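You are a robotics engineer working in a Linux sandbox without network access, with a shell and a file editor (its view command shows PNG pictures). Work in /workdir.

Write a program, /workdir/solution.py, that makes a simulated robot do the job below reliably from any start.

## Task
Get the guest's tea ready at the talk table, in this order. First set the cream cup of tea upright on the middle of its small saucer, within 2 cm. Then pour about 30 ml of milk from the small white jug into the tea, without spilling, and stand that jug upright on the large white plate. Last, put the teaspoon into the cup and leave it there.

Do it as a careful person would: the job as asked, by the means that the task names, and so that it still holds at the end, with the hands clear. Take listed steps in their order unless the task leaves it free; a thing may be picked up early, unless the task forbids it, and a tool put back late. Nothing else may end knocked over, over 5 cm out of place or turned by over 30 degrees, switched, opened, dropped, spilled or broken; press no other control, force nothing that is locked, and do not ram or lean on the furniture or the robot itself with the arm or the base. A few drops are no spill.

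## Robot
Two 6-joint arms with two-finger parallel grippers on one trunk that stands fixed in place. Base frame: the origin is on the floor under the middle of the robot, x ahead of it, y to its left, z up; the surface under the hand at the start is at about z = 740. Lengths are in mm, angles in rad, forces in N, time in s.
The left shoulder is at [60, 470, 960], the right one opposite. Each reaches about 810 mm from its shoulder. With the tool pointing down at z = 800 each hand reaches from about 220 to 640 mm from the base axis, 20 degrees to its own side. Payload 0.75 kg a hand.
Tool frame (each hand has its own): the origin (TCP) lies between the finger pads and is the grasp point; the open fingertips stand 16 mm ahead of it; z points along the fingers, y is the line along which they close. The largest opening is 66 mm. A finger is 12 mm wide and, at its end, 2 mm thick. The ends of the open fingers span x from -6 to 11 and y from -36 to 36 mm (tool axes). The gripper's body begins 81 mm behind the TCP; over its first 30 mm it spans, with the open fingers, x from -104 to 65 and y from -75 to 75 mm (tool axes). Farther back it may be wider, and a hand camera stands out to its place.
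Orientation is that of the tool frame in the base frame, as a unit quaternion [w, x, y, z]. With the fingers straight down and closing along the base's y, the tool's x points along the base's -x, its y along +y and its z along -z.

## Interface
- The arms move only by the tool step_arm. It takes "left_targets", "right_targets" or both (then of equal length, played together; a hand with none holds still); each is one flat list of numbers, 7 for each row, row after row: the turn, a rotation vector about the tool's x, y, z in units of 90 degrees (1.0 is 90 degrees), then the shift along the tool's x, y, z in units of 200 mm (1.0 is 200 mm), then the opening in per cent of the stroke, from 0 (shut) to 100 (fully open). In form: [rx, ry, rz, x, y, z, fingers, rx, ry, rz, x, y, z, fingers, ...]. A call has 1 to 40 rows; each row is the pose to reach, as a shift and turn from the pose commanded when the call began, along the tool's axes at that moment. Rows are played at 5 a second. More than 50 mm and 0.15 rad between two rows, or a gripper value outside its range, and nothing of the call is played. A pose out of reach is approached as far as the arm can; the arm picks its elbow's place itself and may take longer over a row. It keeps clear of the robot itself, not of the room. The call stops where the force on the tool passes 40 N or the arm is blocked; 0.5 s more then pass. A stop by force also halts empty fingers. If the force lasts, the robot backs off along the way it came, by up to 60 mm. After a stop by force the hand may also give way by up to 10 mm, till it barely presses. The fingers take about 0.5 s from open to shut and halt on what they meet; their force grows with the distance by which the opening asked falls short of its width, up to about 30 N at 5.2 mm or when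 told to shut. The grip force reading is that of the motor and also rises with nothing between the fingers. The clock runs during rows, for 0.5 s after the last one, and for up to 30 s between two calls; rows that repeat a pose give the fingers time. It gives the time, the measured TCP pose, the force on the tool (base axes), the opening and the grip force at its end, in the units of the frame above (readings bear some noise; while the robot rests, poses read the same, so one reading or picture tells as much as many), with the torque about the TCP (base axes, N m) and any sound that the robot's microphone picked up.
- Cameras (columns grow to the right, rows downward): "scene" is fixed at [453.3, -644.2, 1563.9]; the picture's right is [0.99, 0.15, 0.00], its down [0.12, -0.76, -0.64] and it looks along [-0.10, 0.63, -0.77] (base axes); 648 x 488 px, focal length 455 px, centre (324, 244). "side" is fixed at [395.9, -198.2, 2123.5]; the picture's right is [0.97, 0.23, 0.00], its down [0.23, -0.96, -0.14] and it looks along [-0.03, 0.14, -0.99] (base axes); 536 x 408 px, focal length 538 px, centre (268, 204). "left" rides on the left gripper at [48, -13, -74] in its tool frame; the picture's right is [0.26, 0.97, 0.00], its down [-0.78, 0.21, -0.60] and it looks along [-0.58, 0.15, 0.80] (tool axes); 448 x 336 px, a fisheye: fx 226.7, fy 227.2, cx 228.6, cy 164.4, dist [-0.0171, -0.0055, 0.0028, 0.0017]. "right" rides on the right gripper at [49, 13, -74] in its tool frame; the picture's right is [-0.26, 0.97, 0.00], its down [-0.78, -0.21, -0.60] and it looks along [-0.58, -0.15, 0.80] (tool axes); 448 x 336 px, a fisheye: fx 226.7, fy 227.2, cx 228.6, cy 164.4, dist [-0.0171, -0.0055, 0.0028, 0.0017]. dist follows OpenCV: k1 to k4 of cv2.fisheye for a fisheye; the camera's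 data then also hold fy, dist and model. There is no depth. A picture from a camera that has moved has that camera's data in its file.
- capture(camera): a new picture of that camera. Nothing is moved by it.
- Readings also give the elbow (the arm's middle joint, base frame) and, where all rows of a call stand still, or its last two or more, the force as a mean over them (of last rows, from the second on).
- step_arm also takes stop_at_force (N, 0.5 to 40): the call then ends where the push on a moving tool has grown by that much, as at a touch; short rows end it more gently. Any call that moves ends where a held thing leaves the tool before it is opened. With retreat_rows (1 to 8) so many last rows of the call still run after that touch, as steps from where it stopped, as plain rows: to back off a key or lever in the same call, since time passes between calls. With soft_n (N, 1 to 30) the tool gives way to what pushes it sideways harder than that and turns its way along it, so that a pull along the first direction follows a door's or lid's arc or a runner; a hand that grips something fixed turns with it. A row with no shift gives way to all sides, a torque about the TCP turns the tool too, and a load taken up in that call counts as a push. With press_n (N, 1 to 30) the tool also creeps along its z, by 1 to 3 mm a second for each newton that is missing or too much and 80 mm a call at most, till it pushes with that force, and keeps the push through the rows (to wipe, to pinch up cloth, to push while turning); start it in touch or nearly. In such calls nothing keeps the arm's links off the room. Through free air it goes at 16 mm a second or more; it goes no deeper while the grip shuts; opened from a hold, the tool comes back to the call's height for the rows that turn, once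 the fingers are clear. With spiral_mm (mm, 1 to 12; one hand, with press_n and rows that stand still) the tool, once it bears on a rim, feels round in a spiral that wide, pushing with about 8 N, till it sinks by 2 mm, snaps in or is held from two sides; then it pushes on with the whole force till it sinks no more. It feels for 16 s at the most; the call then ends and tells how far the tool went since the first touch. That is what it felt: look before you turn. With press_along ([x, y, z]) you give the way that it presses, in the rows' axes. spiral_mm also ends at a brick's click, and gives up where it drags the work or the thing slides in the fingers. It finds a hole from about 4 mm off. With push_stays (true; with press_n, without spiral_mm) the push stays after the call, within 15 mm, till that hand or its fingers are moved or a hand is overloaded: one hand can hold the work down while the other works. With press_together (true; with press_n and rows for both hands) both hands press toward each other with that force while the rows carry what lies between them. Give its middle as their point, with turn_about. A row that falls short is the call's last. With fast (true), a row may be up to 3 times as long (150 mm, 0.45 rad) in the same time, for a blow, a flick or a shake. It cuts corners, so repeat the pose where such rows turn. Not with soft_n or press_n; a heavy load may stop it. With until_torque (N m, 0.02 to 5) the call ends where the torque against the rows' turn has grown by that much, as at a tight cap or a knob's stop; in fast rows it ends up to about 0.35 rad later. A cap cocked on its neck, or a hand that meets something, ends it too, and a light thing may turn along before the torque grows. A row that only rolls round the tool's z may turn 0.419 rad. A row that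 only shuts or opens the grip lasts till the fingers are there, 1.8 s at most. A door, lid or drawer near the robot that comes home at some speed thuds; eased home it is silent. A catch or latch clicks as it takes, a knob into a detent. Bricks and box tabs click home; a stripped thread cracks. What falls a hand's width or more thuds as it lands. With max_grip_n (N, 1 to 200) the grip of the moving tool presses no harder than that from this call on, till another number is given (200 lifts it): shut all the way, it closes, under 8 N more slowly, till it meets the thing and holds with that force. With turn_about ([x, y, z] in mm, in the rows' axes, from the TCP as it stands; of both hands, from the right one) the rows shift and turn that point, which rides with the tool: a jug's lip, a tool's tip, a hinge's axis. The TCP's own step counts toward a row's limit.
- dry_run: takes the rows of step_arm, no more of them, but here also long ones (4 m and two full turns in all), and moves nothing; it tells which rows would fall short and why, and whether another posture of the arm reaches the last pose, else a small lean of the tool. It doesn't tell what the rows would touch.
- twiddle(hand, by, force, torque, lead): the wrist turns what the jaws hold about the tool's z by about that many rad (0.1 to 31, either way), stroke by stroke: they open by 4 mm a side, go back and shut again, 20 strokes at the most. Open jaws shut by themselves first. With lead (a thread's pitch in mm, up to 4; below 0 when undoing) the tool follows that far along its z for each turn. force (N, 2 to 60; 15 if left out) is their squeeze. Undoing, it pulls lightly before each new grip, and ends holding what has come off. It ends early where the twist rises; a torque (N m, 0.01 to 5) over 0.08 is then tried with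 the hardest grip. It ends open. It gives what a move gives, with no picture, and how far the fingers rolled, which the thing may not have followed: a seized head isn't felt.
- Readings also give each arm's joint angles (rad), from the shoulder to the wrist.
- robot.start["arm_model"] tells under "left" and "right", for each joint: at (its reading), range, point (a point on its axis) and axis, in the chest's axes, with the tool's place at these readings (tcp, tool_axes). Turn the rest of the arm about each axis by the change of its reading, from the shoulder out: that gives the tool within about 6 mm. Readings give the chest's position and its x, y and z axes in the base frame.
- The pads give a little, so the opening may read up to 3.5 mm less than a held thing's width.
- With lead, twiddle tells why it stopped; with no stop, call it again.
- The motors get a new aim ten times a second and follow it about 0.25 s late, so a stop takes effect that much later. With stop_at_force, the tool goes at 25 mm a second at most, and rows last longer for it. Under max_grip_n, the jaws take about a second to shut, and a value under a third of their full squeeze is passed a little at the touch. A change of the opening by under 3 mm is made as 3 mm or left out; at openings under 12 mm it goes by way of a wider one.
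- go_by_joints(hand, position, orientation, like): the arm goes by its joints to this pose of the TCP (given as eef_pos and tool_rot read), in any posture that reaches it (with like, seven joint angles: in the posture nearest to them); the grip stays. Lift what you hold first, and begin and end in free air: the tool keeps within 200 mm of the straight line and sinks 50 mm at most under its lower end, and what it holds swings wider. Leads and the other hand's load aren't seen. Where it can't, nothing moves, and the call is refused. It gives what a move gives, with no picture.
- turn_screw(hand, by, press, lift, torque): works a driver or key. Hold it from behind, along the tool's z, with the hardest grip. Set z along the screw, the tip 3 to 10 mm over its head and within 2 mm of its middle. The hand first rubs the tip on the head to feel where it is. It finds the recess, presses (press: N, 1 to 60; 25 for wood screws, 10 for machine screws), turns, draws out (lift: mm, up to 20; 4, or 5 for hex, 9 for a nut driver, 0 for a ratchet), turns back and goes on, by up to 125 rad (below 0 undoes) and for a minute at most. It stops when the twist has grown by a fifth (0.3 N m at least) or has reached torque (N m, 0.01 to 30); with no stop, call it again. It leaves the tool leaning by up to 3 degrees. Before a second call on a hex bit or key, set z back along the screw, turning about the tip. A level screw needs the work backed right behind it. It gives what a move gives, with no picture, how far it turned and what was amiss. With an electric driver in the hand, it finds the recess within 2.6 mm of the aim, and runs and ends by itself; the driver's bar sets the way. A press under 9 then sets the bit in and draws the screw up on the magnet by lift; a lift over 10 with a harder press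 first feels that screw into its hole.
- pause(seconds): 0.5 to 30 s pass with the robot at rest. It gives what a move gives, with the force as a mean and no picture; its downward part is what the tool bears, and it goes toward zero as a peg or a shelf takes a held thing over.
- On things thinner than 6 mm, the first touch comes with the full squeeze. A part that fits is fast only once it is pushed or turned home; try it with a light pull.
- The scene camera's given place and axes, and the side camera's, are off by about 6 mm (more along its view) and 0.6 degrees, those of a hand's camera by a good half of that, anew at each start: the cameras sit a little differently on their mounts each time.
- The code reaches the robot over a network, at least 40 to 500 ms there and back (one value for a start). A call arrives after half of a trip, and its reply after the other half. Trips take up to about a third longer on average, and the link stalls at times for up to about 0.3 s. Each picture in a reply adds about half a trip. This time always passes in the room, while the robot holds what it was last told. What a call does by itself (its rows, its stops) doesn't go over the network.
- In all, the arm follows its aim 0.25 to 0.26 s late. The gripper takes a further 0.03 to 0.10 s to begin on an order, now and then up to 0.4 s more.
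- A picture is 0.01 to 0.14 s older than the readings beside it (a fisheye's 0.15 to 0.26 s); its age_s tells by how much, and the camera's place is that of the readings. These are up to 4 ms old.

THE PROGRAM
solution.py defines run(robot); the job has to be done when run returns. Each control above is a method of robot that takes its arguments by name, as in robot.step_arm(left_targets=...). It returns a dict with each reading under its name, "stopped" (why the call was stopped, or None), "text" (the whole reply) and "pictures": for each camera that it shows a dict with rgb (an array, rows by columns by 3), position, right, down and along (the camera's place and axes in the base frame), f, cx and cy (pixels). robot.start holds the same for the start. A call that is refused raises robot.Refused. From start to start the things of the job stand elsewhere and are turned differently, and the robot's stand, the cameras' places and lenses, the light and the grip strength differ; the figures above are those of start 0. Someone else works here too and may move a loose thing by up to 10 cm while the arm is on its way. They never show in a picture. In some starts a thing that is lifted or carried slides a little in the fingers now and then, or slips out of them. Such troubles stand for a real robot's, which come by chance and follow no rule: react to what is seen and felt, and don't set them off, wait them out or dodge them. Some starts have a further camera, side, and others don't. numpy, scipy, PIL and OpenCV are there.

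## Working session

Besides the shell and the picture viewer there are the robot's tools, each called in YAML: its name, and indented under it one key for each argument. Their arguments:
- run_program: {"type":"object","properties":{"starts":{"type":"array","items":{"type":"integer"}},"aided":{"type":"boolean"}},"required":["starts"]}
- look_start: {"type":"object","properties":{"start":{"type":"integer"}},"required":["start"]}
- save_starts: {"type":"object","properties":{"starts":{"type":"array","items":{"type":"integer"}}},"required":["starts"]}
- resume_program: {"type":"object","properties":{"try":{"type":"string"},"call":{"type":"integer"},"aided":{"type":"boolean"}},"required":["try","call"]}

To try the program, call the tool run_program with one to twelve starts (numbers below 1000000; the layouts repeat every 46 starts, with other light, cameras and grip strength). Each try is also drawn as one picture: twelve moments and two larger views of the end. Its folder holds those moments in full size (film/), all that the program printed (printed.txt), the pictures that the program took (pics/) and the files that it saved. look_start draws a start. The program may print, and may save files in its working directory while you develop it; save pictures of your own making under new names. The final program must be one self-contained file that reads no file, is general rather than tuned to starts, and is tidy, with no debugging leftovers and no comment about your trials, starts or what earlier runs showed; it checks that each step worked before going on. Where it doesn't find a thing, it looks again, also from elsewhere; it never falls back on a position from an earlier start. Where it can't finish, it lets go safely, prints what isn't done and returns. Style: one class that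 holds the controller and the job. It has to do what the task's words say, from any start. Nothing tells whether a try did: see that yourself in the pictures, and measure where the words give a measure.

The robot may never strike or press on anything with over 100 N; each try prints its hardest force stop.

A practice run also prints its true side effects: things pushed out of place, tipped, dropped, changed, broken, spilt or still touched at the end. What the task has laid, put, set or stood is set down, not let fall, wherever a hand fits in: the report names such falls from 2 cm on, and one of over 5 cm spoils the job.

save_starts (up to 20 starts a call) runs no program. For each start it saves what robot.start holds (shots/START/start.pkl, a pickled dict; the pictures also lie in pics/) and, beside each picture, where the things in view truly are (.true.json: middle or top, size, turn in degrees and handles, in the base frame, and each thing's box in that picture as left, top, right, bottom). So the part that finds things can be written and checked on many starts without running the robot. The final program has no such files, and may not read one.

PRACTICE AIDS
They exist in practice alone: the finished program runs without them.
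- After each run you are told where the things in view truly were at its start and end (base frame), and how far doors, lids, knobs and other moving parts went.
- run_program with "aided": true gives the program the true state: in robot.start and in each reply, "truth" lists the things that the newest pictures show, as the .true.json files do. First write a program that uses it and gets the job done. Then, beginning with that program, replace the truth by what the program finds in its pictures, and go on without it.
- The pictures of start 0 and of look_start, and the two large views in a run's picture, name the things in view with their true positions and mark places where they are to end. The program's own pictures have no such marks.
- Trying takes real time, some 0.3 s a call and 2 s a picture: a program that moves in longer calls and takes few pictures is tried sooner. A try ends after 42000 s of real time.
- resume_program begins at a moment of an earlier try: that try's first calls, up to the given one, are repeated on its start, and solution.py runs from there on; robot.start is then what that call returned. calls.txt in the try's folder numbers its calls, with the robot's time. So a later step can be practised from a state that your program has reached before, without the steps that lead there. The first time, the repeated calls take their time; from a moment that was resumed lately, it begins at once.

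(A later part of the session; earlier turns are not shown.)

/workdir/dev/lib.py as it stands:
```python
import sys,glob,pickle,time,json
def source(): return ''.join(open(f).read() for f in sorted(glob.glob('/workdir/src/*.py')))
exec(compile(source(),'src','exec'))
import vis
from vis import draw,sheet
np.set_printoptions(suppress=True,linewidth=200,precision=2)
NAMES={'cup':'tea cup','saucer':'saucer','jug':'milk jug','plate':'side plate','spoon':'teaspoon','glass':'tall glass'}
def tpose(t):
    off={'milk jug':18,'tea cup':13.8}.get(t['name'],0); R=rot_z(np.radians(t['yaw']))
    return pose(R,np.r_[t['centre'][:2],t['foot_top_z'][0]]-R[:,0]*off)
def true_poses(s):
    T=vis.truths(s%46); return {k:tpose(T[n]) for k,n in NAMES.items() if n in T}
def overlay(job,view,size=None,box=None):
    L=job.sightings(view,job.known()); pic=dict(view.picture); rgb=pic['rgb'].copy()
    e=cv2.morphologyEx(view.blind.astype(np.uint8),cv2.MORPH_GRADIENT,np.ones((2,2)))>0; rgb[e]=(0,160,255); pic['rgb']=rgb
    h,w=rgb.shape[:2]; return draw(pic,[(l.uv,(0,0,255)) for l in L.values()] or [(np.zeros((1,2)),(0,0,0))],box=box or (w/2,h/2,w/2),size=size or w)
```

```bash
cd /workdir; cat src/e_estimate.py; cat dev/harness.py dev/dry.py dev/mk.sh
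```

```text
# ---------------------------------------------------------------- the controller and the job

class Hitch(Exception):
    """A step went wrong and may be tried again."""


class Unfinished(Exception):
    """The job cannot go on."""


def spread(turn, shift):
    """Standard deviations of a pose, from degrees and mm."""
    return np.r_[np.broadcast_to(turn, 3) * DEG, np.broadcast_to(shift, 3)]


JOINT_ERROR = np.array([1.5, 0.9, 0.8, 2.6, 1.6, 2.2]) * DEG
JOINT_PLAY = np.array([0.12, 0.12, 0.15, 0.2, 0.2, 0.25]) * DEG
REVERSAL_SCATTER = np.array([0.9, 2.5, 1.5, 0.5, 0.5, 0.3])
STANDING = spread([0.05, 0.05, 8], [8, 8, 0.2])
HELD_MATCH, MATCH, FOUND, SURE = 0.28, 0.38, 0.44, 0.65
SHOWN, NEAR, SPARE = 0.3, 14.0, 0.04
HANDLED = "cup", "jug"
MILK, ML_PER_MM, ML_PER_RAD, RIPPLE_ML = 30.0, 4.6, 4.5 / DEG, 5.0
WORK_AREA = (200, -440), (800, 330)
LOOKOUTS = np.array([[370, 60, TABLE], [400, -220, TABLE], [540, 120, TABLE], [580, -200, TABLE]])
FREE_SPOTS = np.stack(grid(np.arange(340, 581, 40), np.arange(-140, 141, 40), [TABLE]), 1)


class TeaService:
    def __init__(self, robot):
        self.robot, self.reading, self.random = robot, robot.start, np.random.default_rng(0)
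        self.shapes = dict(cup=cup_shape(TEA_LEVEL), saucer=dish_shape(64.8, 16.3, 0.35),
                           jug=jug_shape(), plate=dish_shape(98.0, 19.5, 1.3),
                           spoon=spoon_shape(), glass=glass_shape())
        self.fixed = [name for name in ("scene", "side") if name in robot.start["pictures"]]
        names = [*self.shapes, *(f"{name} camera" for name in [*self.fixed, *HANDS]),
                 *(f"{hand} {part}" for hand in HANDS for part in ("error", "play"))]
        self.slot = {name: slice(6 * i, 6 * i + 6) for i, name in enumerate(names)}
        self.cov = np.zeros((6 * len(names),) * 2)
        self.value, self.parent, self.arms, self.views = {}, {}, {}, {}
        self.tea_before, self.poured = None, 0.0
        self.empty = {name: [] for name in self.shapes}
        for name in self.fixed:
            self.assume(f"{name} camera", stated_pose(robot.start["pictures"][name]), spread(0.5, 5))
        for hand in HANDS:
            mount = inverse(self.read_pose(hand)) @ stated_pose(robot.start["pictures"][hand])
            self.assume(f"{hand} camera", mount, spread(0.28, 2.8), hand)
            self.assume(f"{hand} error", np.zeros(6), JOINT_ERROR)
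            self.assume(f"{hand} play", np.zeros(6), JOINT_PLAY)
            self.arms[hand] = Record(command=self.read_pose(hand), way=np.ones(6),
                                     lag=np.zeros((2, 6)), grip=100.0, load=0.0)

    # ------------------------------------------------------------ readings and the estimate

    def read_pose(self, hand):
        w, x, y, z = self.reading[f"{hand}_tool_rot"]
        return pose(Rotation.from_quat([x, y, z, w]).as_matrix(), self.reading[f"{hand}_eef_pos"])

    def read_joints(self, hand):
        return np.delete(self.reading[f"{hand}_joint angles"], 2)

    def width(self, hand):
        return self.reading[f"{hand}_grip_width"]

    def joint_error(self, hand):
        return self.value[f"{hand} error"] + self.value[f"{hand} play"]

    def joints(self, hand):
        return self.read_joints(hand) + self.joint_error(hand)

    def known(self):
        return [name for name in self.shapes if name in self.value]

    def held_by(self, hand):
        return [name for name in self.known() if self.parent[name] == hand]

    def holder(self, name):
        return self.parent.get(name)

    def assume(self, name, value, deviation, parent=None):
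        slot = self.slot[name]
        self.value[name], self.parent[name] = value, parent
        self.cov[slot] = self.cov[:, slot] = 0
        self.doubt(name, deviation)

    def doubt(self, name, deviation):
        self.cov[self.slot[name], self.slot[name]] += np.diag(deviation ** 2)

    def doubt_grip(self, name, turn, shift):
        """A held thing may have swung about the pads and slid between them."""
        lever = np.eye(6)
        lever[3:, :3] = np.cross(np.eye(3), self.value[name][:3, 3]).T
        lever = lever * spread([turn, 1.3 * turn, turn], [shift, 0.4 * shift, shift])
        self.cov[self.slot[name], self.slot[name]] += lever @ lever.T

    def belief(self):
        return dict(self.value), dict(self.parent), self.cov.copy()

    def believe(self, belief):
        self.value, self.parent, self.cov = dict(belief[0]), dict(belief[1]), belief[2].copy()

    @contextmanager
    def supposing(self, name, value=None, parent=None):
        """Try out a place for the thing; the estimate is as before afterwards."""
        belief = self.belief()
        if value is not None:
            self.assume(name, value, STANDING, parent)
        try:
            yield
        finally:
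            self.believe(belief)

    def fade_play(self, hand, travel):
        """What is known of the joints' play holds less, the farther each has turned."""
        slot, kept = self.slot[f"{hand} play"], np.exp(-(np.abs(travel) + norm(travel)) / 0.4)
        self.value[f"{hand} play"] = self.value[f"{hand} play"] * kept
        self.cov[slot] *= kept[:, None]
        self.cov[:, slot] *= kept
        self.doubt(f"{hand} play", JOINT_PLAY * np.sqrt(1 - kept ** 2))
        self.doubt(f"{hand} error", 0.03 * JOINT_ERROR * np.sqrt(np.abs(travel)))

    def locate(self, name):
        """Pose of a hand, camera or thing, and its motion about the origin per state error."""
        motion = np.zeros((6, len(self.cov)))
        if name is None:
            return np.eye(4), motion
        if name in HANDS:
            T, axes, points = arm_frames(name, self.joints(name))
            for part in ("error", "play"):
                motion[:, self.slot[f"{name} {part}"]] = np.c_[axes, np.cross(points, axes)].T
            return T, motion
        base, motion = self.locate(self.parent[name])
        T, R = base @ self.value[name], base[:3, :3]
        motion[:, self.slot[name]] = np.block([[R, 0 * R], [np.cross(T[:3, 3], R.T).T, R]])
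        return T, motion

    def where(self, name):
        return self.locate(name)[0]

    def correct(self, prior, change):
        for name, value in prior.items():
            step = change[self.slot[name]]
            self.value[name] = value + step if value.ndim == 1 else nudged(value, step)

    # ------------------------------------------------------------ seeing

    def view_of(self, camera, picture):
        """The picture prepared for matching, blind where the robot is in the way."""
        view = make_view(camera, picture)
        eye, blind = self.where(f"{camera} camera"), np.zeros(view.grey.shape, np.uint8)
        for hand in HANDS:
            parts = [apply(self.where(hand), part) for part in finger_parts(self.width(hand), 6)]
            if hand != camera:
                parts += arm_parts(hand, self.joints(hand))
            for part in parts:
                ahead = part[unit(part - eye[:3, 3]) @ eye[:3, 2] > 0.15]
                if len(ahead) > 2:
                    hull = cv2.convexHull(project(picture, eye, ahead).round().astype(np.int32))
                    cv2.fillConvexPoly(blind, hull, 1)
        view.blind = cv2.dilate(blind, np.ones((9, 9), np.uint8)) > 0
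        if "dist" in picture:
            v, u = np.indices(blind.shape)
            view.blind |= np.hypot(u - picture["cx"], v - picture["cy"]) > 1.03 * picture["f"]
        return view

    def visible_line(self, view, name, place, eye, spacing):
        """The part of a thing's outline that the view can show, and what share that is."""
        line = outline(self.shapes[name], place, view.picture, eye, spacing)
        seen = in_sight(view, line.uv) & (unit(line.points - eye[:3, 3]) @ eye[:3, 2] > 0.2)
        for other in {"cup", "jug", "glass"} & set(self.known()) - {name}:
            frame = inverse(self.where(other))
            seen &= ~behind(self.shapes[other], apply(frame, line.points),
                            apply(frame, eye[:3, 3]), 2)
        return part_of(line, seen), seen.mean() if seen.size else 0.0

    def shown(self, view, name, place):
        return self.visible_line(view, name, place, self.where(f"{view.name} camera"), 3.0)[1]

    def sightings(self, view, names, spacing=3.0):
        """Expected outlines in the view, each with its pixels' motion per state error."""
        eye, eye_motion = self.locate(f"{view.name} camera")
        lines = {}
        for name in names:
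            if name == "fingers":
                place, motion = self.locate(view.name)
                line = outline(finger_shape(self.width(view.name)), place, view.picture, eye)
                line = part_of(line, in_sight(view, line.uv))
            else:
                place, motion = self.locate(name)
                line = self.visible_line(view, name, place, eye, spacing)[0]
            if len(line.uv) * spacing > 24:
                slopes = pixel_slopes(view.picture, eye, line)
                line.motion = (np.concatenate([np.cross(line.points[:, None], slopes), slopes], -1)
                               @ (motion - eye_motion))
                lines[name] = line
        return lines

    def search(self, view, names, prior, root):
        """The state error, in standard deviations, that best lays the outlines on edges."""
        found, scatter = np.zeros(root.shape[1]), None
        for stage in range(9):
            lines = self.sightings(view, names, 5.0).values()
            if not lines:
                break
            uv, normal, polarity, motion = [np.concatenate([vars(line)[key] for line in lines])
                                            for key in ("uv", "normal", "polarity", "motion")]
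            weight = np.concatenate([np.full(len(line.uv), min(0.8, 25 / len(line.uv)))
                                     for line in lines])
            motion = motion @ root
            across = np.einsum("nc,nck->nk", normal, motion) / np.sqrt(len(uv))
            if scatter is None:
                _, size, ways = np.linalg.svd(across, full_matrices=False)
                scatter = 1.2 * ways[size > 0.2]
            blurred = np.linalg.norm(across @ scatter.T)
            if blurred < 0.5:
                break
            reach = min([5, 4, 3, 3, 2, 2, 1, 1, 1][stage], int(0.5 * blurred + 0.8))
            steps = self.random.standard_normal((2500, len(scatter))) @ scatter
            steps[0] = 0
            guesses = uv + (steps @ motion.reshape(-1, len(found)).T).reshape(len(steps), -1, 2)
            score = (edge_support(view, reach, guesses, normal, polarity) @ weight
                     - 0.25 * norm(found + steps) ** 2)
            best = steps[np.argsort(-score)[:40]]
            found = found + best[:5].mean(0)
            scatter = (best - best[:5].mean(0)) * np.sqrt(1.3 / len(best))
            self.correct(prior, root @ found)
        return found

    def fit(self, view, names, search=True):
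        """Update the estimate with these things' outlines; tells how well each one matched."""
        size, ways = np.linalg.eigh(self.cov)
        root = ways[:, size > 1e-12] * np.sqrt(size[size > 1e-12])
        prior = dict(self.value)
        found = self.search(view, names, prior, root) if search else np.zeros(root.shape[1])
        for reach, leniency in ((3.5, 0.65), (3, 0.8), (2.5, 1), (2, 1), (2, 1)):
            information, pull, match = np.eye(len(found)), np.zeros(len(found)), {}
            for name, line in self.sightings(view, names).items():
                offset, clear = nearest_edges(view, line.uv, line.normal, line.polarity, reach)
                weight = clear / (1 + (2 * offset / reach) ** 2) ** 2
                match[name] = weight.sum() / (len(weight) + 6)
                if match[name] > leniency * (HELD_MATCH if self.holder(name) else MATCH):
                    across = np.einsum("nc,nck->nk", line.normal, line.motion) @ root
                    weighted = across.T * weight * min(0.6, 50 / len(weight))
                    information += weighted @ across
                    pull += weighted @ (offset + across @ found)
            found = np.linalg.solve(information, pull)
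            self.correct(prior, root @ found)
        self.cov = root @ np.linalg.solve(information, root.T)
        return match

    def scan(self, view, name, corner, far_corner, step, yaws, z):
        """The spots of a grid, and the edge support of the thing at each yaw and spot."""
        eye, shape = self.where(f"{view.name} camera"), self.shapes[name]
        spots = np.stack(grid(*[np.arange(a, b, step) for a, b in zip(corner, far_corner)], [z]), 1)
        tile = np.clip(0.15 * (eye[2, 3] - z), 25, 100)
        tiles = np.unique(spots // tile, axis=0, return_inverse=True)[1].ravel()
        scores = np.zeros((len(yaws), len(spots)))
        for members in (tiles == i for i in range(tiles.max() + 1)):
            middle = spots[members].mean(0)
            distance = norm(middle - eye[:3, 3])
            if (middle - eye[:3, 3]) @ eye[:3, 2] < 0.35 * distance:
                continue
            reach = int(np.clip(round(0.6 * step * view.picture["f"] / distance), 1, 5))
            lines = [outline(shape, pose(rot_z(yaw), middle), view.picture, eye, 3.0 + reach)
                     for yaw in yaws]
            size = np.mean([len(line.uv) for line in lines]) + 10
            for i, line in enumerate(lines):
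                slopes = pixel_slopes(view.picture, eye, line).reshape(-1, 3)
                moved = ((spots[members] - middle) @ slopes.T).reshape(members.sum(), -1, 2)
                support = edge_support(view, reach, line.uv + moved, line.normal, line.polarity)
                scores[i, members] = support.sum(1) / size
        return spots, scores

    def match_at(self, view, name, place):
        line, share = self.visible_line(view, name, place, self.where(f"{view.name} camera"), 3.0)
        if len(line.uv) < 12 or share < SHOWN:
            return 0.0
        offset, clear = nearest_edges(view, line.uv, line.normal, line.polarity, 2.5)
        return (clear / (1 + (0.6 * offset) ** 2) ** 2).sum() / (len(clear) + 10)

    def candidates(self, view, name, corner, far_corner, z):
        """The likeliest places of the thing in that region, as (match, pose), best first."""
        turns = self.shapes[name].turns
        yaws = np.arange(0, 360, 15 if name == "spoon" else 90 if turns else 360) * DEG
        spots, scores = self.scan(view, name, corner, far_corner, 5, yaws, z)
        for other in set(self.known()) - {name}:
            if self.parent[other] is None and abs(self.where(other)[2, 3] - z) < 3:
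                apart = 0.8 * (max(self.shapes[name].radii) + max(self.shapes[other].radii))
                scores[:, norm(spots - self.where(other)[:3, 3]) < apart] = 0
        found = []
        while len(found) < 4 and scores.max() > 0.05:
            yaw, spot = yaws[scores.max(1).argmax()], spots[scores.max(0).argmax()]
            scores[:, norm(spots - spot) < 30] = 0
            for half, step, swings in ((9, 3, np.arange(0, 360, 10)), (3, 1, np.arange(-8, 9, 2))):
                tried = yaw + (swings if turns else swings[:1]) * DEG
                near, score = self.scan(view, name, spot[:2] - half, spot[:2] + half + 1, step, tried, z)
                yaw, spot = tried[score.max(1).argmax()], near[score.max(0).argmax()]
            place = pose(rot_z(yaw), spot)
            found.append((self.match_at(view, name, place), place))
        return sorted(found, key=lambda item: -item[0])

    def track_held(self, view, name):
        """Follow a held thing that has sagged or slid in the fingers."""
        def trial(turn):
            with self.supposing(name):
                self.doubt_grip(name, turn, 0.4 * turn)
                return self.fit(view, [name]).get(name, 0.0), self.value[name]

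        self.doubt_grip(name, 1, 0.5)
        match, grip = max(map(trial, (5, 10, 10, 15, 15, 20)), key=lambda result: result[0])
        if match > max(trial(0)[0] + 0.04, HELD_MATCH):
            self.assume(name, grip, spread(1.5, 1.5), self.holder(name))

    def look(self, camera, after=0.5):
        """Update the estimate with a picture, unless nothing has moved since that camera's last."""
        if camera not in self.views:
            self.reading = self.robot.pause(seconds=after)
            view = self.view_of(camera, self.robot.capture(camera=camera)["pictures"][camera])
            for name in self.held_by(camera):
                self.track_held(view, name)
            view.match = self.fit(view, self.known())
            self.views[camera] = view
        return self.views[camera]


import pickle, time, traceback
np.set_printoptions(suppress=True,linewidth=200,precision=1)
NAMES={'cup':'tea cup','saucer':'saucer','jug':'milk jug','plate':'side plate','spoon':'teaspoon','glass':'tall glass'}
LOGF=open('trace.txt','w')
class Tap:
    def __init__(s,robot): s.robot=robot; s.start=robot.start; s.Refused=robot.Refused; s.log=[dict(call='start',args={},r=robot.start)]; s.truth={}; s.note(robot.start)
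    def note(s,r):
        for t in r.get('truth') or []: s.truth[t['name']]=t
    def say(s,*a): print(len(s.log)-1,*a,file=LOGF,flush=True)
    def __getattr__(s,n):
        def call(**kw):
            r=getattr(s.robot,n)(**kw); s.log.append(dict(call=n,args=kw,r=r)); s.note(r)
            if r.get('stopped'): s.say('STOP',r['stopped'])
            if 'out of reach' in r.get('text',''): s.say('REACH')
            for l in r.get('text','').split('\n'):
                if 'sound' in l or 'heard' in l: s.say('SOUND',l[:120])
            return r
        return call
    def save(s): pickle.dump(s.log,open('log.pkl','wb'))
def keep(job,view,tag=''):
    L=job.sightings(view,job.known()); job.robot.log[-1].update(tag=tag,lines={k:l.uv for k,l in L.items()},eye=job.where(view.name+' camera'),poses={k:job.where(k) for k in job.known()+list(HANDS)})
class Dev(TeaService):
    focus='cup'
    def say(s,*a): s.robot.say(*a)
    def tr(s,k):
        t=s.robot.truth.get(NAMES[k])
        if k not in s.value: return ''
        T=s.where(k); c=apply(T,{'cup':[13.8,0,36.5],'jug':[18,0,50],'spoon':[0,0,7]}.get(k,[0,0,10]))
        return f"{k} {c} y{heading(T[:3,0])/DEG:.0f} t{tilt_of(T)/DEG:.1f}"+(f" | d{c-t['centre']} y{t['yaw']:.0f} t{t['tilt']}" if t else '')
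    def look(s,cam,after=0.5):
        if cam in s.views: return s.views[cam]
        b=s.belief(); tag=sys._getframe(1).f_code.co_name
        if tag=='<listcomp>' or tag=='<genexpr>': tag=sys._getframe(2).f_code.co_name
        v=super().look(cam,after); keep(s,v,tag); s.robot.log[-1].update(belief=b,match=dict(v.match))
        s.say(cam,tag,' '.join(f'{k[:3]}{x*100:.0f}' for k,x in v.match.items()),'|',s.tr(s.focus),f'w{s.width(cam)}' if cam in HANDS else ''); return v
    def find_in(s,views,k,*a):
        r=super().find_in(views,k,*a)
        if r: s.say('FOUND',[v.name for v in views],[round(float(v.match[k]),2) for v in views],s.tr(k))
        return r
    def forget(s,k): s.say('FORGET',s.tr(k)); super().forget(k)
    def vantage(s,*a): r=super().vantage(*a); s.say('VANTAGE',a,r); return r
    def relay(s,k,g): s.say('RELAY',k); return super().relay(k,g)
    def carry(s,k,w): s.say('CARRY',k,w.steps[0,:3,3],f'risk{w.risk:.0f}'); return super().carry(k,w)
    def pick(s,k,p):
        s.focus=k; z=p.grasp[:3,2]; s.say('PICK',k,p.hand,f"sector{heading(apply(p.grasp,PAD))/DEG:.0f} az{heading(z)/DEG:.0f} pitch{np.arcsin(-z[2])/DEG:.0f} xz{p.grasp[2,0]:.1f} risk{p.risk:.0f}"); return super().pick(k,p)
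    def tea_level(s,v,eye):
        s.robot.log[-1]['tea_eye']=eye; r=super().tea_level(v,eye); s.say(f"TEA {r:.2f} ml{(r-(s.tea_before or r))*ML_PER_MM:.1f} tilt{pour_tilt(s.where('jug'))/DEG:.1f} far{norm(eye[:3,3]-80*UP):.0f} el{np.arcsin(unit(eye[:3,3]-80*UP)[2])/DEG:.0f} t{s.reading['time_s']}"); return r
    def attempt(s,step):
        def f():
            try: return step()
            except Hitch as e: s.say('HITCH',e); print('HITCH',len(s.robot.log),e); raise
        return super().attempt(f)
import sys
def run(robot):
    tap=Tap(robot); j=Dev(tap); t=time.time()
    try: globals().get('experiment',Dev.run)(j); print(f'poured {j.poured:.1f} real {time.time()-t:.0f}s cpu {time.process_time():.0f}s')
    except Exception: print(traceback.format_exc()[-700:])
    finally: tap.save()
from lib import *
# kinematic dry run of the whole job: ideal perception, sagging grips, optional moved thing
class Dry(TeaService):
    def __init__(j,s,seed):
        r=pickle.load(open(f'/workdir/shots/{s}/start.pkl','rb')); super().__init__(Record(start=r)); j.reading=dict(r); TP=true_poses(s); j.log=[]; j.rows=0; j.minclear=99; j.rng=g=np.random.default_rng(seed+1000*s); j.top=0
        if 'glass' not in TP: TP['glass']=j.candidates(make_view('scene',r['pictures']['scene']),'glass',(600,-250),(800,-30),TABLE)[0][1]
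        for n,T in TP.items(): j.assume(n,T,STANDING)
        if seed:
            n=list(NAMES)[g.integers(5)]
            for _ in range(200):
                T=nudged(TP[n],np.r_[0,0,g.uniform(-.4,.4),g.uniform(30,100)*level(g.uniform(0,6.3))]); P=apply(T,skin(j.shapes[n])); P[:,2]=TABLE+15
                if min(gap_to(j.shapes[o],TP[o],P).min() for o in TP if o!=n)>15 and P[:,0].min()>215 and norm(T[:2,3])<max(640,norm(TP[n][:2,3])): j.assume(n,T,STANDING); j.log.append(f'[{n}->{T[0,3]:.0f},{T[1,3]:.0f}]'); break
    def survey(j):
        for h in HANDS: j.park(h)
    def drive(j,h,P,learn=True):
        assert np.isfinite(P).all(); j.rows+=len(P)+5; j.calls=getattr(j,'calls',0)+1; j.minq=min(getattr(j,'minq',9),P[:,2].min()); j.reading[h+'_joint angles']=np.insert(P[-1],2,0); j.views.clear()
        for n in j.held_by(h):
            if n!='spoon': T=tool_pose(h,P)@j.value[n]; j.top=max(j.top,T[tilt_of(T)<.15,2,3].max(initial=0)-TABLE)
    def set_grip(j,h,w): j.reading[h+'_grip_width']=max(w,5); j.rows+=6
    def look(j,c,after=0): return Record(match={k:.7 for k in j.shapes})
    def confirm(j,*a): return True
    def pick(j,n,p):
        z=p.grasp[:3,2]; j.log.append(f'{n}:{p.hand[0]}{np.arcsin(-z[2])/DEG:.0f}'); super().pick(n,p)
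        if n!='spoon':
            T=j.where(n); G=j.where(p.hand); c=G[:3,3]; ax=unit(np.cross(T[:3,3]-c,-UP)); R=rot(ax*j.rng.uniform(3,7)*DEG+UP*j.rng.normal(0,4)*DEG); j.value[n]=inverse(G)@pose(R,c-R@c)@T
    def pour_watched(j,steps,w):
        e=j.where(w+' camera')[:3,3]-j.where('cup')[:3,3]-80*UP; h=j.holder('jug'); j.log.append(f'watch{norm(e):.0f}/{np.arcsin(unit(e)[2])/DEG:.0f} m{path_margin(solve_arm(h,steps@inverse(j.value["jug"]))):.2f} side{wrap(heading(steps[-1,:3,0])-heading(e))/DEG:.0f}')
        for t in(45,55,66,35): j.tilt_jug(steps,t*DEG,12)
        j.poured=30
    def attempt(j,step):
        def f():
            try: return step()
            except Hitch as e: j.log.append(f'HITCH({e})'); raise
        return super().attempt(f)
if __name__=='__main__':
    import io,contextlib
    for seed in eval(sys.argv[2]) if len(sys.argv)>2 else [0]:
      for s in eval(sys.argv[1]):
        j=Dry(s,seed); t=time.time(); o=io.StringIO()
        with contextlib.redirect_stdout(o): j.run()
        print(s,seed,' '.join(j.log),f'top{j.top:.0f} q{j.minq:.2f} n{j.calls} {j.rows/5:.0f}s cpu{time.time()-t:.0f}',o.getvalue().strip()[:70],flush=True)
#!/bin/bash
cd /workdir; cat src/*.py dev/harness.py "$@" > solution.py; python3 -m py_compile solution.py && echo built
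```

```bash
cd /workdir; cat src/b_vision.py src/c_shapes.py
```

```text
# ---------------------------------------------------------------- pictures

def stated_pose(picture):
    u, _, v = np.linalg.svd(np.c_[picture["right"], picture["down"], picture["along"]])
    return pose(u @ v, picture["position"])


def project(picture, camera, points):
    c = (points - camera[:3, 3]) @ camera[:3, :3]
    if "dist" in picture:
        r = np.hypot(c[..., 0], c[..., 1]) + 1e-9
        angle = np.minimum(np.arctan2(r, c[..., 2]), 1.5)
        scale = angle * np.polyval([*picture["dist"][::-1], 1], angle ** 2) / r
    else:
        scale = 1 / np.maximum(c[..., 2], 1.0)
    return np.stack([picture["cx"] + picture["f"] * scale * c[..., 0],
                     picture["cy"] + picture.get("fy", picture["f"]) * scale * c[..., 1]], -1)


def sample(image, uv):
    uv = uv.astype(np.float32)
    return cv2.remap(image, uv[..., 0], uv[..., 1], cv2.INTER_LINEAR,
                     borderMode=cv2.BORDER_REPLICATE)


def blur(image, sigma):
    return cv2.GaussianBlur(image, (0, 0), sigma)


def gradient(image):
    return np.dstack([cv2.Sobel(image, cv2.CV_32F, 1, 0), cv2.Sobel(image, cv2.CV_32F, 0, 1)]) / 8


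def make_view(name, picture):
    """A picture with its edge maps: 16 directions of falling brightness, 8 of any change."""
    rgb = picture["rgb"].astype(np.float32)
    grey = rgb.mean(2)
    tint = rgb[..., 2] - rgb[..., :2].mean(2)
    lit = (grey > 110) & (grey < 250)
    channels, floors = [], []
    for plane, sigma in ((grey, 0.7), (tint, 1.0)):
        fine = gradient(blur(plane, sigma))
        size = norm(fine)
        floor = max(2.2 * np.median(size[lit]), 1.5) if lit.any() else 2.0
        sharp = np.maximum(size - 0.8 * norm(gradient(blur(plane, 2.5))), 0)
        sharp *= (size / (cv2.dilate(size, np.ones((3, 3))) + 1e-3)) ** 2
        strength = sharp ** 2 / (sharp ** 2 + floor ** 2)
        falls = [-(fine @ level(k * np.pi / 8)[:2].astype(np.float32)) / (size + 1e-3)
                 for k in range(16)]
        channels.append(np.array([strength * np.maximum(f, 0) ** 6 for f in falls]))
        floors.append(floor)
    either = np.maximum(*channels)
    either = np.maximum(either[:8], either[8:])
    maps = np.concatenate([np.maximum(channels[0], 0.3 * np.concatenate([either] * 2)), either])
    planes = np.dstack([blur(grey, 0.6) / floors[0], blur(tint, 0.9) / floors[1]])
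    return Record(name=name, picture=picture, rgb=rgb, grey=grey, planes=planes, maps=maps,
                  spread={}, blind=np.zeros(grey.shape, bool), match={})


def edge_maps(view, reach):
    """The edge maps widened by reach pixels, less the clutter around."""
    if reach not in view.spread:
        disc = cv2.getStructuringElement(cv2.MORPH_ELLIPSE, (2 * reach + 1,) * 2)
        maps = [blur(cv2.dilate(m * ~view.blind, disc), 0.6 + 0.6 * reach) for m in view.maps]
        width = 4 * reach + 13
        maps = np.array([m - 0.8 * cv2.blur(m, (width, width)) for m in maps])
        maps[:, view.blind] = 0
        maps[:, [0, -1]] = maps[:, :, [0, -1]] = 0
        view.spread[reach] = maps
    return view.spread[reach]


def edge_support(view, reach, uv, normal, polarity):
    """How well each point lies on an edge of its direction; uv may stack many guesses."""
    maps = edge_maps(view, reach)
    turn = np.round(np.arctan2(normal[..., 1], normal[..., 0]) * 8 / np.pi).astype(int)
    channel = np.where(polarity == 0, 16 + turn % 8, (turn + 8 * (polarity > 0)) % 16)
    u = np.clip(uv[..., 0] + 0.5, 0, maps.shape[2] - 1).astype(int)
    v = np.clip(uv[..., 1] + 0.5, 0, maps.shape[1] - 1).astype(int)
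    return maps[channel, v, u]


def in_sight(view, uv):
    rows, columns = view.blind.shape
    u = np.clip(uv[..., 0] + 0.5, 0, columns - 1).astype(int)
    v = np.clip(uv[..., 1] + 0.5, 0, rows - 1).astype(int)
    return (u > 2) & (u < columns - 3) & (v > 2) & (v < rows - 3) & ~view.blind[v, u]


def nearest_edges(view, uv, normal, polarity, reach):
    """Offset along each normal to the most likely edge, and how clear that edge is."""
    steps = np.arange(-reach - 1.5, reach + 1.51, 0.5)
    line = uv[:, None] + steps[:, None] * normal[:, None]
    along = (normal[:, ::-1] * [1, -1])[:, None]
    profile = sum(sample(view.planes, line + k * along) for k in (-1.5, 0, 1.5)) / 3
    slope = profile[:, 2:] - profile[:, :-2]
    size = np.hypot(slope[..., 0], 0.7 * slope[..., 1])
    before, here, after = size[:, :-2], size[:, 1:-1], size[:, 2:]
    offset = steps[2:-2] - 0.25 * (after - before) / np.minimum(after + before - 2 * here, -1e-6)
    clear = here ** 2 / (here ** 2 + 1.2) * ((here >= after) & (here > before))
    clear *= np.where(slope[:, 1:-1, 0] * polarity[:, None] < 0, 0.25, 1.0)
    best = np.argmax(clear * np.minimum(here, 8) ** 0.3 * np.exp(-1.4 * (offset / reach) ** 2), 1)
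    rows = np.arange(len(uv))
    return np.clip(offset[rows, best], -reach, reach), clear[rows, best]


# ---------------------------------------------------------------- outlines
# An outline is a table of short tube pieces: centre, tangent, radius, slope of the radius,
# the side that is seen, and whether the picture turns darker (-1) or lighter (1) beyond it.

def band(centres, radius=0.0, sides=(1, -1), polarity=(0, 0), slope=0.0):
    centres = np.asarray(centres, float)
    tangents = unit(np.gradient(centres, axis=0))
    ones = np.ones(len(centres))
    return np.vstack([np.c_[centres, tangents, radius * ones, slope * ones, side * ones, dark * ones]
                      for side, dark in zip(sides, polarity)])


def circle(radius, z, count=200):
    a = np.linspace(0, 2 * np.pi, count, endpoint=False)
    return np.c_[radius * np.cos(a), radius * np.sin(a), z + 0 * a]


def turned_wall(heights, radii, low, high):
    profile = PchipInterpolator(heights, radii)
    z = np.linspace(low, high, 240)
    return band(np.c_[0 * z, 0 * z, z], profile(z), slope=profile(z, 1))


def loop(xs, zs, count=90):
    xz = CubicSpline(range(len(xs)), np.c_[xs, zs])(np.linspace(0, len(xs) - 1, count))
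    return np.insert(xz, 1, 0, axis=1)


def silhouette(pieces, eye):
    """Where the sight lines from eye graze the pieces: points, normals, and which exist."""
    centre, tangent = pieces[:, :3], pieces[:, 3:6]
    radius, slope, side = pieces[:, 6:7], pieces[:, 7:8], pieces[:, 8:9]
    height = ((eye - centre) * tangent).sum(1, keepdims=True)
    across = eye - centre - height * tangent
    cosine = (radius + slope * height) / (norm(across)[:, None] + 1e-9)
    exists = np.abs(cosine[:, 0]) < 0.995
    cosine = np.clip(cosine, -1, 1)
    out = cosine * unit(across) + side * np.sqrt(1 - cosine ** 2) * np.cross(tangent, unit(across))
    return centre + radius * out, unit(out - slope * tangent), exists


def behind(shape, points, eye, slack):
    """Which points the shape's round body hides from eye, all in the shape's frame."""
    ray, half = unit(eye - points), shape.heights[-1] / 2
    size = np.hypot(half, max(shape.radii))
    first = np.clip(((half * UP - points) * ray).sum(1) - size, 2, norm(eye - points))
    p = points[:, None] + (first[:, None] + np.arange(0, 2 * size, 4))[..., None] * ray[:, None]
    wall = np.interp(p[..., 2], shape.heights, shape.radii, left=-99, right=-99)
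    return (np.hypot(p[..., 0], p[..., 1]) < wall + slack).any(1)


def outline(shape, place, picture, camera, spacing=3.0):
    """The shape's visible outline at place, thinned to about spacing pixels."""
    eye = apply(inverse(place), camera[:3, 3])
    points, normals, exists = silhouette(shape.pieces, eye)
    uv = project(picture, camera, apply(place, points))
    run = np.cumsum(np.minimum(norm(np.diff(uv, axis=0)), spacing)) // spacing
    index = 1 + np.flatnonzero((np.diff(run, prepend=0) > 0) & exists[1:])
    if shape.shows:
        index = index[shape.shows(shape, points[index], normals[index], shape.pieces[index], eye)]
    world = apply(place, points[index])
    normal = unit(project(picture, camera, world + 0.2 * normals[index] @ place[:3, :3].T) - uv[index])
    return Record(points=world, uv=uv[index], normal=normal, polarity=shape.pieces[index, 9])


def part_of(line, keep):
    return Record(**{key: value[keep] for key, value in vars(line).items()})


def pixel_slopes(picture, camera, line):
    """How each outline point's pixel moves with the point: n x 2 x 3."""
    return np.stack([project(picture, camera, line.points + 0.01 * axis) - line.uv
                     for axis in np.eye(3)], -1) / 0.01


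# ---------------------------------------------------------------- the things
# Each stands on z = 0 about its z axis. Handles point along x; the spoon's bowl does too.

def thing(heights, radii, pieces, shows=None, knobs=(), turns=False):
    return Record(heights=heights, radii=radii, pieces=np.vstack(pieces), shows=shows,
                  knobs=np.reshape(knobs, (-1, 4)), turns=turns)


def knobs_along(centres, radius):
    return np.c_[centres, np.full(len(centres), radius)]


def through_mouth(points, eye, slack):
    """Which points inside the cup the eye sees over its rim."""
    at_rim = points + (CUP_RIM[1] - points[:, 2:]) / (eye[2] - points[:, 2:]) * (eye - points)
    return (norm(at_rim[:, :2]) < CUP_RIM[0] - slack) & (eye[2] > CUP_RIM[1])


def cup_shape(tea_level=None):
    def shows(shape, points, normals, pieces, eye):
        foot_top = (pieces[:, 2] < 15) & (pieces[:, 9] < 0) & (normals[:, 2] > -0.1)
        return np.where(pieces[:, 9] > 0, through_mouth(points, eye, 3),
                        ~behind(shape, points, eye, -1) & ~foot_top)

    heights, radii = [0, 5, 13, 22, 36, 54, 71], [29, 33, 41.0, 42.3, 42.1, 42.7, 44.3]
    handle = loop([40.1, 52.7, 64, 67.3, 58.1, 40.2], [16.4, 23.6, 34.6, 53.2, 64.4, 61])[9:-9]
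    pieces = [turned_wall(heights[2:], radii[2:], 15, 69), band(handle, 4.0),
              band(circle(*CUP_RIM), 1.6, polarity=(0, -1)),
              band(circle(31.7, 13.4), 9.1, (1,), (-1,))]
    if tea_level:
        pieces.append(band(circle(TEA_RADIUS, tea_level), 0, (1,), (1,)))
    return thing(heights, radii, pieces, shows, knobs_along(handle[::8], 6), turns=True)


def jug_shape():
    def shows(shape, points, normals, pieces, eye):
        under_spout = (pieces[:, 6] > 15) & (points[:, 2] > 76) & (points[:, 0] < -18)
        return ~behind(shape, points, eye, -1) & ~under_spout

    heights = [0, 8, 20, 32, 44, 56, 68, 80, 90, 98]
    radii = [27.2, 30.5, 34.1, 37.0, 36.3, 33.6, 31.3, 29.0, 29.6, 30.5]
    around = np.linspace(-np.pi, np.pi, 200, endpoint=False)
    rim = circle(29.5 + 7.5 * np.exp(-np.abs(around / 0.35) ** 1.8), 99.8)
    handle = loop([33.2, 55.8, 70.3, 64.5, 48.5, 27.7], [33.4, 37.5, 62, 80.1, 87.5, 82.1])[6:-9]
    pieces = [turned_wall(heights, radii, 4, 95), band(rim, 1.2, polarity=(0, -1)),
              band(handle, 5.2)]
    knobs = np.vstack([knobs_along(handle[::6], 6), [-30, 0, 96, 8]])
    return thing(heights, radii, pieces, shows, knobs, turns=True)


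def dish_shape(radius, height, lip):
    return thing([0, height + 2], [0.6 * radius, radius + lip],
                 [band(circle(radius, height, 320), lip, (1,), (-1,))])


def glass_shape():
    heights, radii = [0, 150], [33, 37.5]
    return thing(heights, radii, [turned_wall(heights, radii, 5, 145),
                                  band(circle(36.3, 149), 1.0, polarity=(1, 1))])


def spoon_shape():
    a = np.linspace(-155, 155, 70) * DEG
    bowl = np.c_[47.1 + 21.3 * np.cos(a), 12.9 * np.sin(a) * (1 - 0.11 * np.cos(a)), 9.6 + 0 * a]
    x = np.linspace(-65, 17, 50)
    width, z = PchipInterpolator([-66, -50, -25, 0, 18], [
        [3.5, 2.2], [3.4, 1.6], [2.35, 6.3], [1.2, 11.0], [0.9, 13.5]])(x).T
    a = np.linspace(105, 255, 9) * DEG
    end = np.c_[4 * np.cos(a) - 64, 3.5 * np.sin(a), 2.2 + 0 * a]
    edges = bowl, np.c_[x, width, z][::-1], end, np.c_[x, -width, z]
    knobs = np.vstack([knobs_along(np.c_[x, 0 * x, z][::7], 5), [38, 0, 5, 12], [56, 0, 5, 12]])
    return thing([0, 1], [0, 0], [band(edge, 0.8, (1,), (1,)) for edge in edges],
                 knobs=knobs, turns=True)


def skin(shape):
    """Points that cover the thing's outside."""
    rings = [circle(radius, z, 14) for z, radius in zip(shape.heights, shape.radii) if radius]
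    corners = np.vstack([np.eye(3), -np.eye(3)])
    return np.vstack(rings + [knob[:3] + knob[3] * corners for knob in shape.knobs])


def gap_to(shape, place, points):
    """Distance of each point from the thing, taken as solid."""
    local = apply(inverse(place), points)
    z = local[..., 2]
    side = norm(local[..., :2]) - np.interp(z, shape.heights, shape.radii)
    end = np.maximum(z - shape.heights[-1], -z)
    gap = np.hypot(np.maximum(side, 0), np.maximum(end, 0)) + np.minimum(np.maximum(side, end), 0)
    near = gap < 90
    for *centre, radius in shape.knobs:
        gap[near] = np.minimum(gap[near], norm(local[near] - centre) - radius)
    return gap


CUP_RIM = 42.6, 72.4
TEA_RADIUS = 39.7
TEA_LEVEL = 44.0
LIP = np.array([-38.0, 0.0, 100.0])
SPOON_TIP = np.array([68.4, 0.0, 8.0])
```

run_program:
  starts: [4,7]
  aided: true

```text
start 4: the program ran to its end; ended at 383 s after 166 calls; force stops 11, the hardest at 40 N; side effects: milk jug is still touched; picture: runs/017_start4/film.png
truly, at the start (base frame, mm): tea cup middle [579.0, 150.0, 777.0], turned -90.0 degrees; saucer middle [550.0, -30.0, 751.0], turned 37.0 degrees; milk jug middle [616.0, -289.0, 790.0], turned 153.0 degrees; side plate middle [393.0, -308.0, 750.0], turned -157.0 degrees; teaspoon middle [340.0, 65.0, 747.0], turned -74.0 degrees; mixed whites fan deck cover middle [407.0, 415.0, 747.0], turned to 0.0 degrees (shut 0.0, open 360.0); salt colour leaf middle [407.0, 415.0, 747.0], turned to 0.0 degrees (shut 0.0, open 360.0); snow colour leaf middle [407.0, 415.0, 746.0], turned to 0.0 degrees (shut 0.0, open 360.0); chalk colour leaf middle [407.0, 415.0, 744.0], turned to 0.0 degrees (shut 0.0, open 360.0); almond colour leaf middle [407.0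, 415.0, 743.0], turned to 0.0 degrees (shut 0.0, open 360.0); oat milk colour leaf middle [407.0, 415.0, 742.0], turned to 0.0 degrees (shut 0.0, open 360.0); mixed whites fan deck middle [407.0, 415.0, 745.0], turned -180.0 degrees; paper colour leaf middle [524.0, 351.0, 743.0], turned to 0.0 degrees (shut 0.0, open 360.0); dove colour leaf middle [536.0, 338.0, 742.0], turned to 0.0 degrees (shut 0.0, open 360.0); cool whites fan deck cover middle [517.0, 368.0, 743.0], turned to 0.0 degrees (shut 0.0, open 360.0); mist colour leaf middle [550.0, 328.0, 742.0], turned to 0.0 degrees (shut 0.0, open 360.0)
truly, at the end (base frame, mm): tea cup middle [542.0, -42.0, 782.0], turned -148.0 degrees; saucer middle [550.0, -30.0, 751.0], turned 37.0 degrees; milk jug middle [527.0, 48.0, 869.0], turned 87.0 degrees; side plate middle [393.0, -308.0, 750.0], turned -157.0 degrees; teaspoon middle [340.0, 65.0, 747.0], turned -74.0 degrees; tall glass middle [746.0, -136.0, 815.0], turned -90.0 degrees; oat milk colour leaf middle [372.0, 526.0, 741.0], turned to -0.0 degrees (shut 0.0, open 360.0); linen colour leaf middle [379.0, 543.0, 742.0], turned to -0.0 degrees (shut 0.0, open 360.0); ivory colour leaf middle [370.0, 507.0, 741.0], turned to -0.0 degrees (shut 0.0, open 360.0); butter colour leaf middle [392.0, 558.0, 742.0], turned to -0.0 degrees (shut 0.0, open 360.0); almond colour leaf middle [411.0, 569.0, 742.0], turned to -0.0 degrees (shut 0.0, open 360.0); shell colour leaf middle [433.0, 573.0, 742.0], turned to -0.0 degrees (shut 0.0, open 360.0); mixed whites fan deck cover middle [407.0, 415.0, 747.0], turned to 0.0 degrees (shut 0.0, open 360.0); pearl colour leaf middle [456.0, 568.0, 743.0], turned to 0.0 degrees (shut 0.0, open 360.0); salt colour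 leaf middle [407.0, 415.0, 747.0], turned to 0.0 degrees (shut 0.0, open 360.0); snow colour leaf middle [407.0, 415.0, 746.0], turned to 0.0 degrees (shut 0.0, open 360.0)
truly, parts that move: mixed whites fan deck cover turns from 0 (shut) to 360 (open) degrees: 0 at the start, 0 to 0 on the way, 0 at the end; salt colour leaf turns from 0 (shut) to 360 (open) degrees: 0 at the start, 0 to 0 on the way, 0 at the end; snow colour leaf turns from 0 (shut) to 360 (open) degrees: 0 at the start, 0 to 0 on the way, 0 at the end; chalk colour leaf turns from 0 (shut) to 360 (open) degrees: 0 at the start, 0 to 0 on the way, 0 at the end; almond colour leaf turns from 0 (shut) to 360 (open) degrees: 0 at the start, 0 to 0 on the way, -0 at the end; oat milk colour leaf turns from 0 (shut) to 360 (open) degrees: 0 at the start, 0 to 0 on the way, -0 at the end; paper colour leaf turns from 0 (shut) to 360 (open) degrees: 0 at the start, 0 to 0 on the way, 0 at the end; dove colour leaf turns from 0 (shut) to 360 (open) degrees: 0 at the start, 0 to 0 on the way, 0 at the end
HITCH 150 the right arm stopped: stopped in row 7 (right hand): the force on the tool passed its limit at 40 N (the readings are from after the stop); the commanded pose is now the measured one
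HITCH 156 the right arm stopped: stopped in row 2 (right hand): the force on the tool passed its limit at 40 N (the readings are from after the stop); the commanded pose is now the measured one
HITCH 161 the right arm stopped: stopped in row 2 (right hand): the force on the tool passed its limit at 40 N (the readings are from after the stop); the commanded pose is now the measured one
HITCH 162 the right arm stopped: stopped in row 6 (right hand): the force on the tool passed its limit at 40 N (the readings are from after the stop); the commanded pose is now the measured one
HITCH 164 the right arm stopped: stopped in row 4 (right hand): the force on the tool passed its limit at 40 N (the readings are from after the stop); the commanded pose is now the measured one
HITCH 165 the right arm stopped: stopped in row 3 (right hand): the force on the tool passed its limit at 40 N (the readings are from after the stop); the commanded pose is now the measured one
HITCH 166 the right arm stopped: stopped in row 4 (right hand): the force on the tool passed its limit at 40 N (the readings are from after the stop); the commanded pose is now the measured one
HITCH 167 the right arm stopped: stopped in row 3 (right hand): the force on the tool passed its limit at 40 N (the readings are from after the stop); the commanded pose is now the measured one
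Not done, as the right arm stopped: stopped in row 2 (right hand): the force on the tool passed its limit at 40 N (the readings are from after the stop); the commanded pose is now the measured one: pour 30 ml of milk into the tea; stand the jug on the plate; put the spoon into the cup.
poured 0.0 real 558s cpu 37s

start 7: the program ran to its end; ended at 586 s after 272 calls; force stops 11, the hardest at 40 N; side effects: milk jug is still touched; picture: runs/017_start7/film.png
truly, at the start (base frame, mm): tea cup middle [491.0, 135.0, 777.0], turned -90.0 degrees; saucer middle [611.0, -60.0, 751.0], turned 114.0 degrees; milk jug middle [602.0, -242.0, 790.0], turned 172.0 degrees; side plate middle [387.0, -261.0, 750.0], turned 103.0 degrees; teaspoon middle [336.0, -24.0, 747.0], turned -86.0 degrees; dove colour leaf middle [536.0, 338.0, 742.0], turned to 0.0 degrees (shut 0.0, open 360.0); mist colour leaf middle [550.0, 328.0, 742.0], turned to 0.0 degrees (shut 0.0, open 360.0); paper colour leaf middle [524.0, 351.0, 743.0], turned to 0.0 degrees (shut 0.0, open 360.0); salt colour leaf middle [407.0, 414.0, 747.0], turned to 0.0 degrees (shut 0.0, open 360.0); mixed whites fan deck cover middle [407.0, 415.0, 747.0], turned to 0.0 degrees (shut 0.0, open 360.0); snow colour leaf middle [407.0, 414.0, 746.0], turned to 0.0 degrees (shut 0.0, open 360.0); chalk colour leaf middle [407.0, 414.0, 744.0], turned to 0.0 degrees (shut 0.0, open 360.0); salt colour leaf middle [566.0, 323.0, 742.0], turned to 0.0 degrees (shut 0.0, open 360.0); almond colour leaf middle [407.0, 414.0, 743.0], turned to 0.0 degrees (shut 0.0, open 360.0); cool whites fan deck cover middle [517.0, 368.0, 743.0], turned to 0.0 degrees (shut 0.0, open 360.0); oat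 milk colour leaf middle [407.0, 414.0, 742.0], turned to 0.0 degrees (shut 0.0, open 360.0)
truly, at the end (base frame, mm): tea cup middle [625.0, -65.0, 782.0], turned -30.0 degrees; saucer middle [611.0, -60.0, 751.0], turned 114.0 degrees; milk jug middle [576.0, 35.0, 866.0], turned 80.0 degrees; side plate middle [387.0, -261.0, 750.0], turned 103.0 degrees; teaspoon middle [336.0, -24.0, 747.0], turned -86.0 degrees; tall glass middle [746.0, -136.0, 815.0], turned -90.0 degrees; oat milk colour leaf middle [372.0, 526.0, 741.0], turned to -0.0 degrees (shut 0.0, open 360.0); linen colour leaf middle [379.0, 543.0, 742.0], turned to -0.0 degrees (shut 0.0, open 360.0); ivory colour leaf middle [370.0, 507.0, 741.0], turned to -0.0 degrees (shut 0.0, open 360.0); butter colour leaf middle [392.0, 558.0, 742.0], turned to -0.0 degrees (shut 0.0, open 360.0); almond colour leaf middle [411.0, 569.0, 742.0], turned to -0.0 degrees (shut 0.0, open 360.0); shell colour leaf middle [433.0, 573.0, 742.0], turned to -0.0 degrees (shut 0.0, open 360.0); pearl colour leaf middle [456.0, 568.0, 743.0], turned to 0.0 degrees (shut 0.0, open 360.0); mixed whites fan deck cover middle [407.0, 415.0, 747.0], turned to 0.0 degrees (shut 0.0, open 360.0); salt colour leaf middle [407.0, 414.0, 747.0], turned to 0.0 degrees (shut 0.0, open 360.0); snow colour leaf middle [407.0, 414.0, 746.0], turned to 0.0 degrees (shut 0.0, open 360.0)
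truly, parts that move: dove colour leaf turns from 0 (shut) to 360 (open) degrees: 0 at the start, 0 to 0 on the way, 0 at the end; mist colour leaf turns from 0 (shut) to 360 (open) degrees: 0 at the start, 0 to 0 on the way, 0 at the end; paper colour leaf turns from 0 (shut) to 360 (open) degrees: 0 at the start, 0 to 0 on the way, 0 at the end; salt colour leaf turns from 0 (shut) to 360 (open) degrees: 0 at the start, 0 to 0 on the way, 0 at the end; mixed whites fan deck cover turns from 0 (shut) to 360 (open) degrees: 0 at the start, 0 to 0 on the way, 0 at the end; snow colour leaf turns from 0 (shut) to 360 (open) degrees: 0 at the start, 0 to 0 on the way, 0 at the end; chalk colour leaf turns from 0 (shut) to 360 (open) degrees: 0 at the start, 0 to 0 on the way, 0 at the end; salt colour leaf turns from 0 (shut) to 360 (open) degrees: 0 at the start, 0 to 0 on the way, 0 at the end
HITCH 258 the right arm stopped: stopped in row 4 (right hand): the force on the tool passed its limit at 40 N (the readings are from after the stop); the commanded pose is now the measured one
HITCH 262 the right arm stopped: stopped in row 3 (right hand): the force on the tool passed its limit at 40 N (the readings are from after the stop); the commanded pose is now the measured one
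HITCH 267 the right arm stopped: stopped in row 6 (right hand): the force on the tool passed its limit at 40 N (the readings are from after the stop); the commanded pose is now the measured one
HITCH 268 the right arm stopped: stopped in row 3 (right hand): the force on the tool passed its limit at 40 N (the readings are from after the stop); the commanded pose is now the measured one
HITCH 269 the right arm stopped: stopped in row 4 (right hand): the force on the tool passed its limit at 40 N (the readings are from after the stop); the commanded pose is now the measured one
HITCH 270 the right arm stopped: stopped in row 4 (right hand): the force on the tool passed its limit at 40 N (the readings are from after the stop); the commanded pose is now the measured one
HITCH 273 the right arm stopped: stopped in row 4 (right hand): the force on the tool passed its limit at 40 N (the readings are from after the stop); the commanded pose is now the measured one
Not done, as the right arm stopped: stopped in row 11 (right hand): the force on the tool passed its limit at 40 N (the readings are from after the stop); the commanded pose is now the measured one: pour 30 ml of milk into the tea; stand the jug on the plate; put the spoon into the cup.
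poured 0.0 real 778s cpu 56s
```

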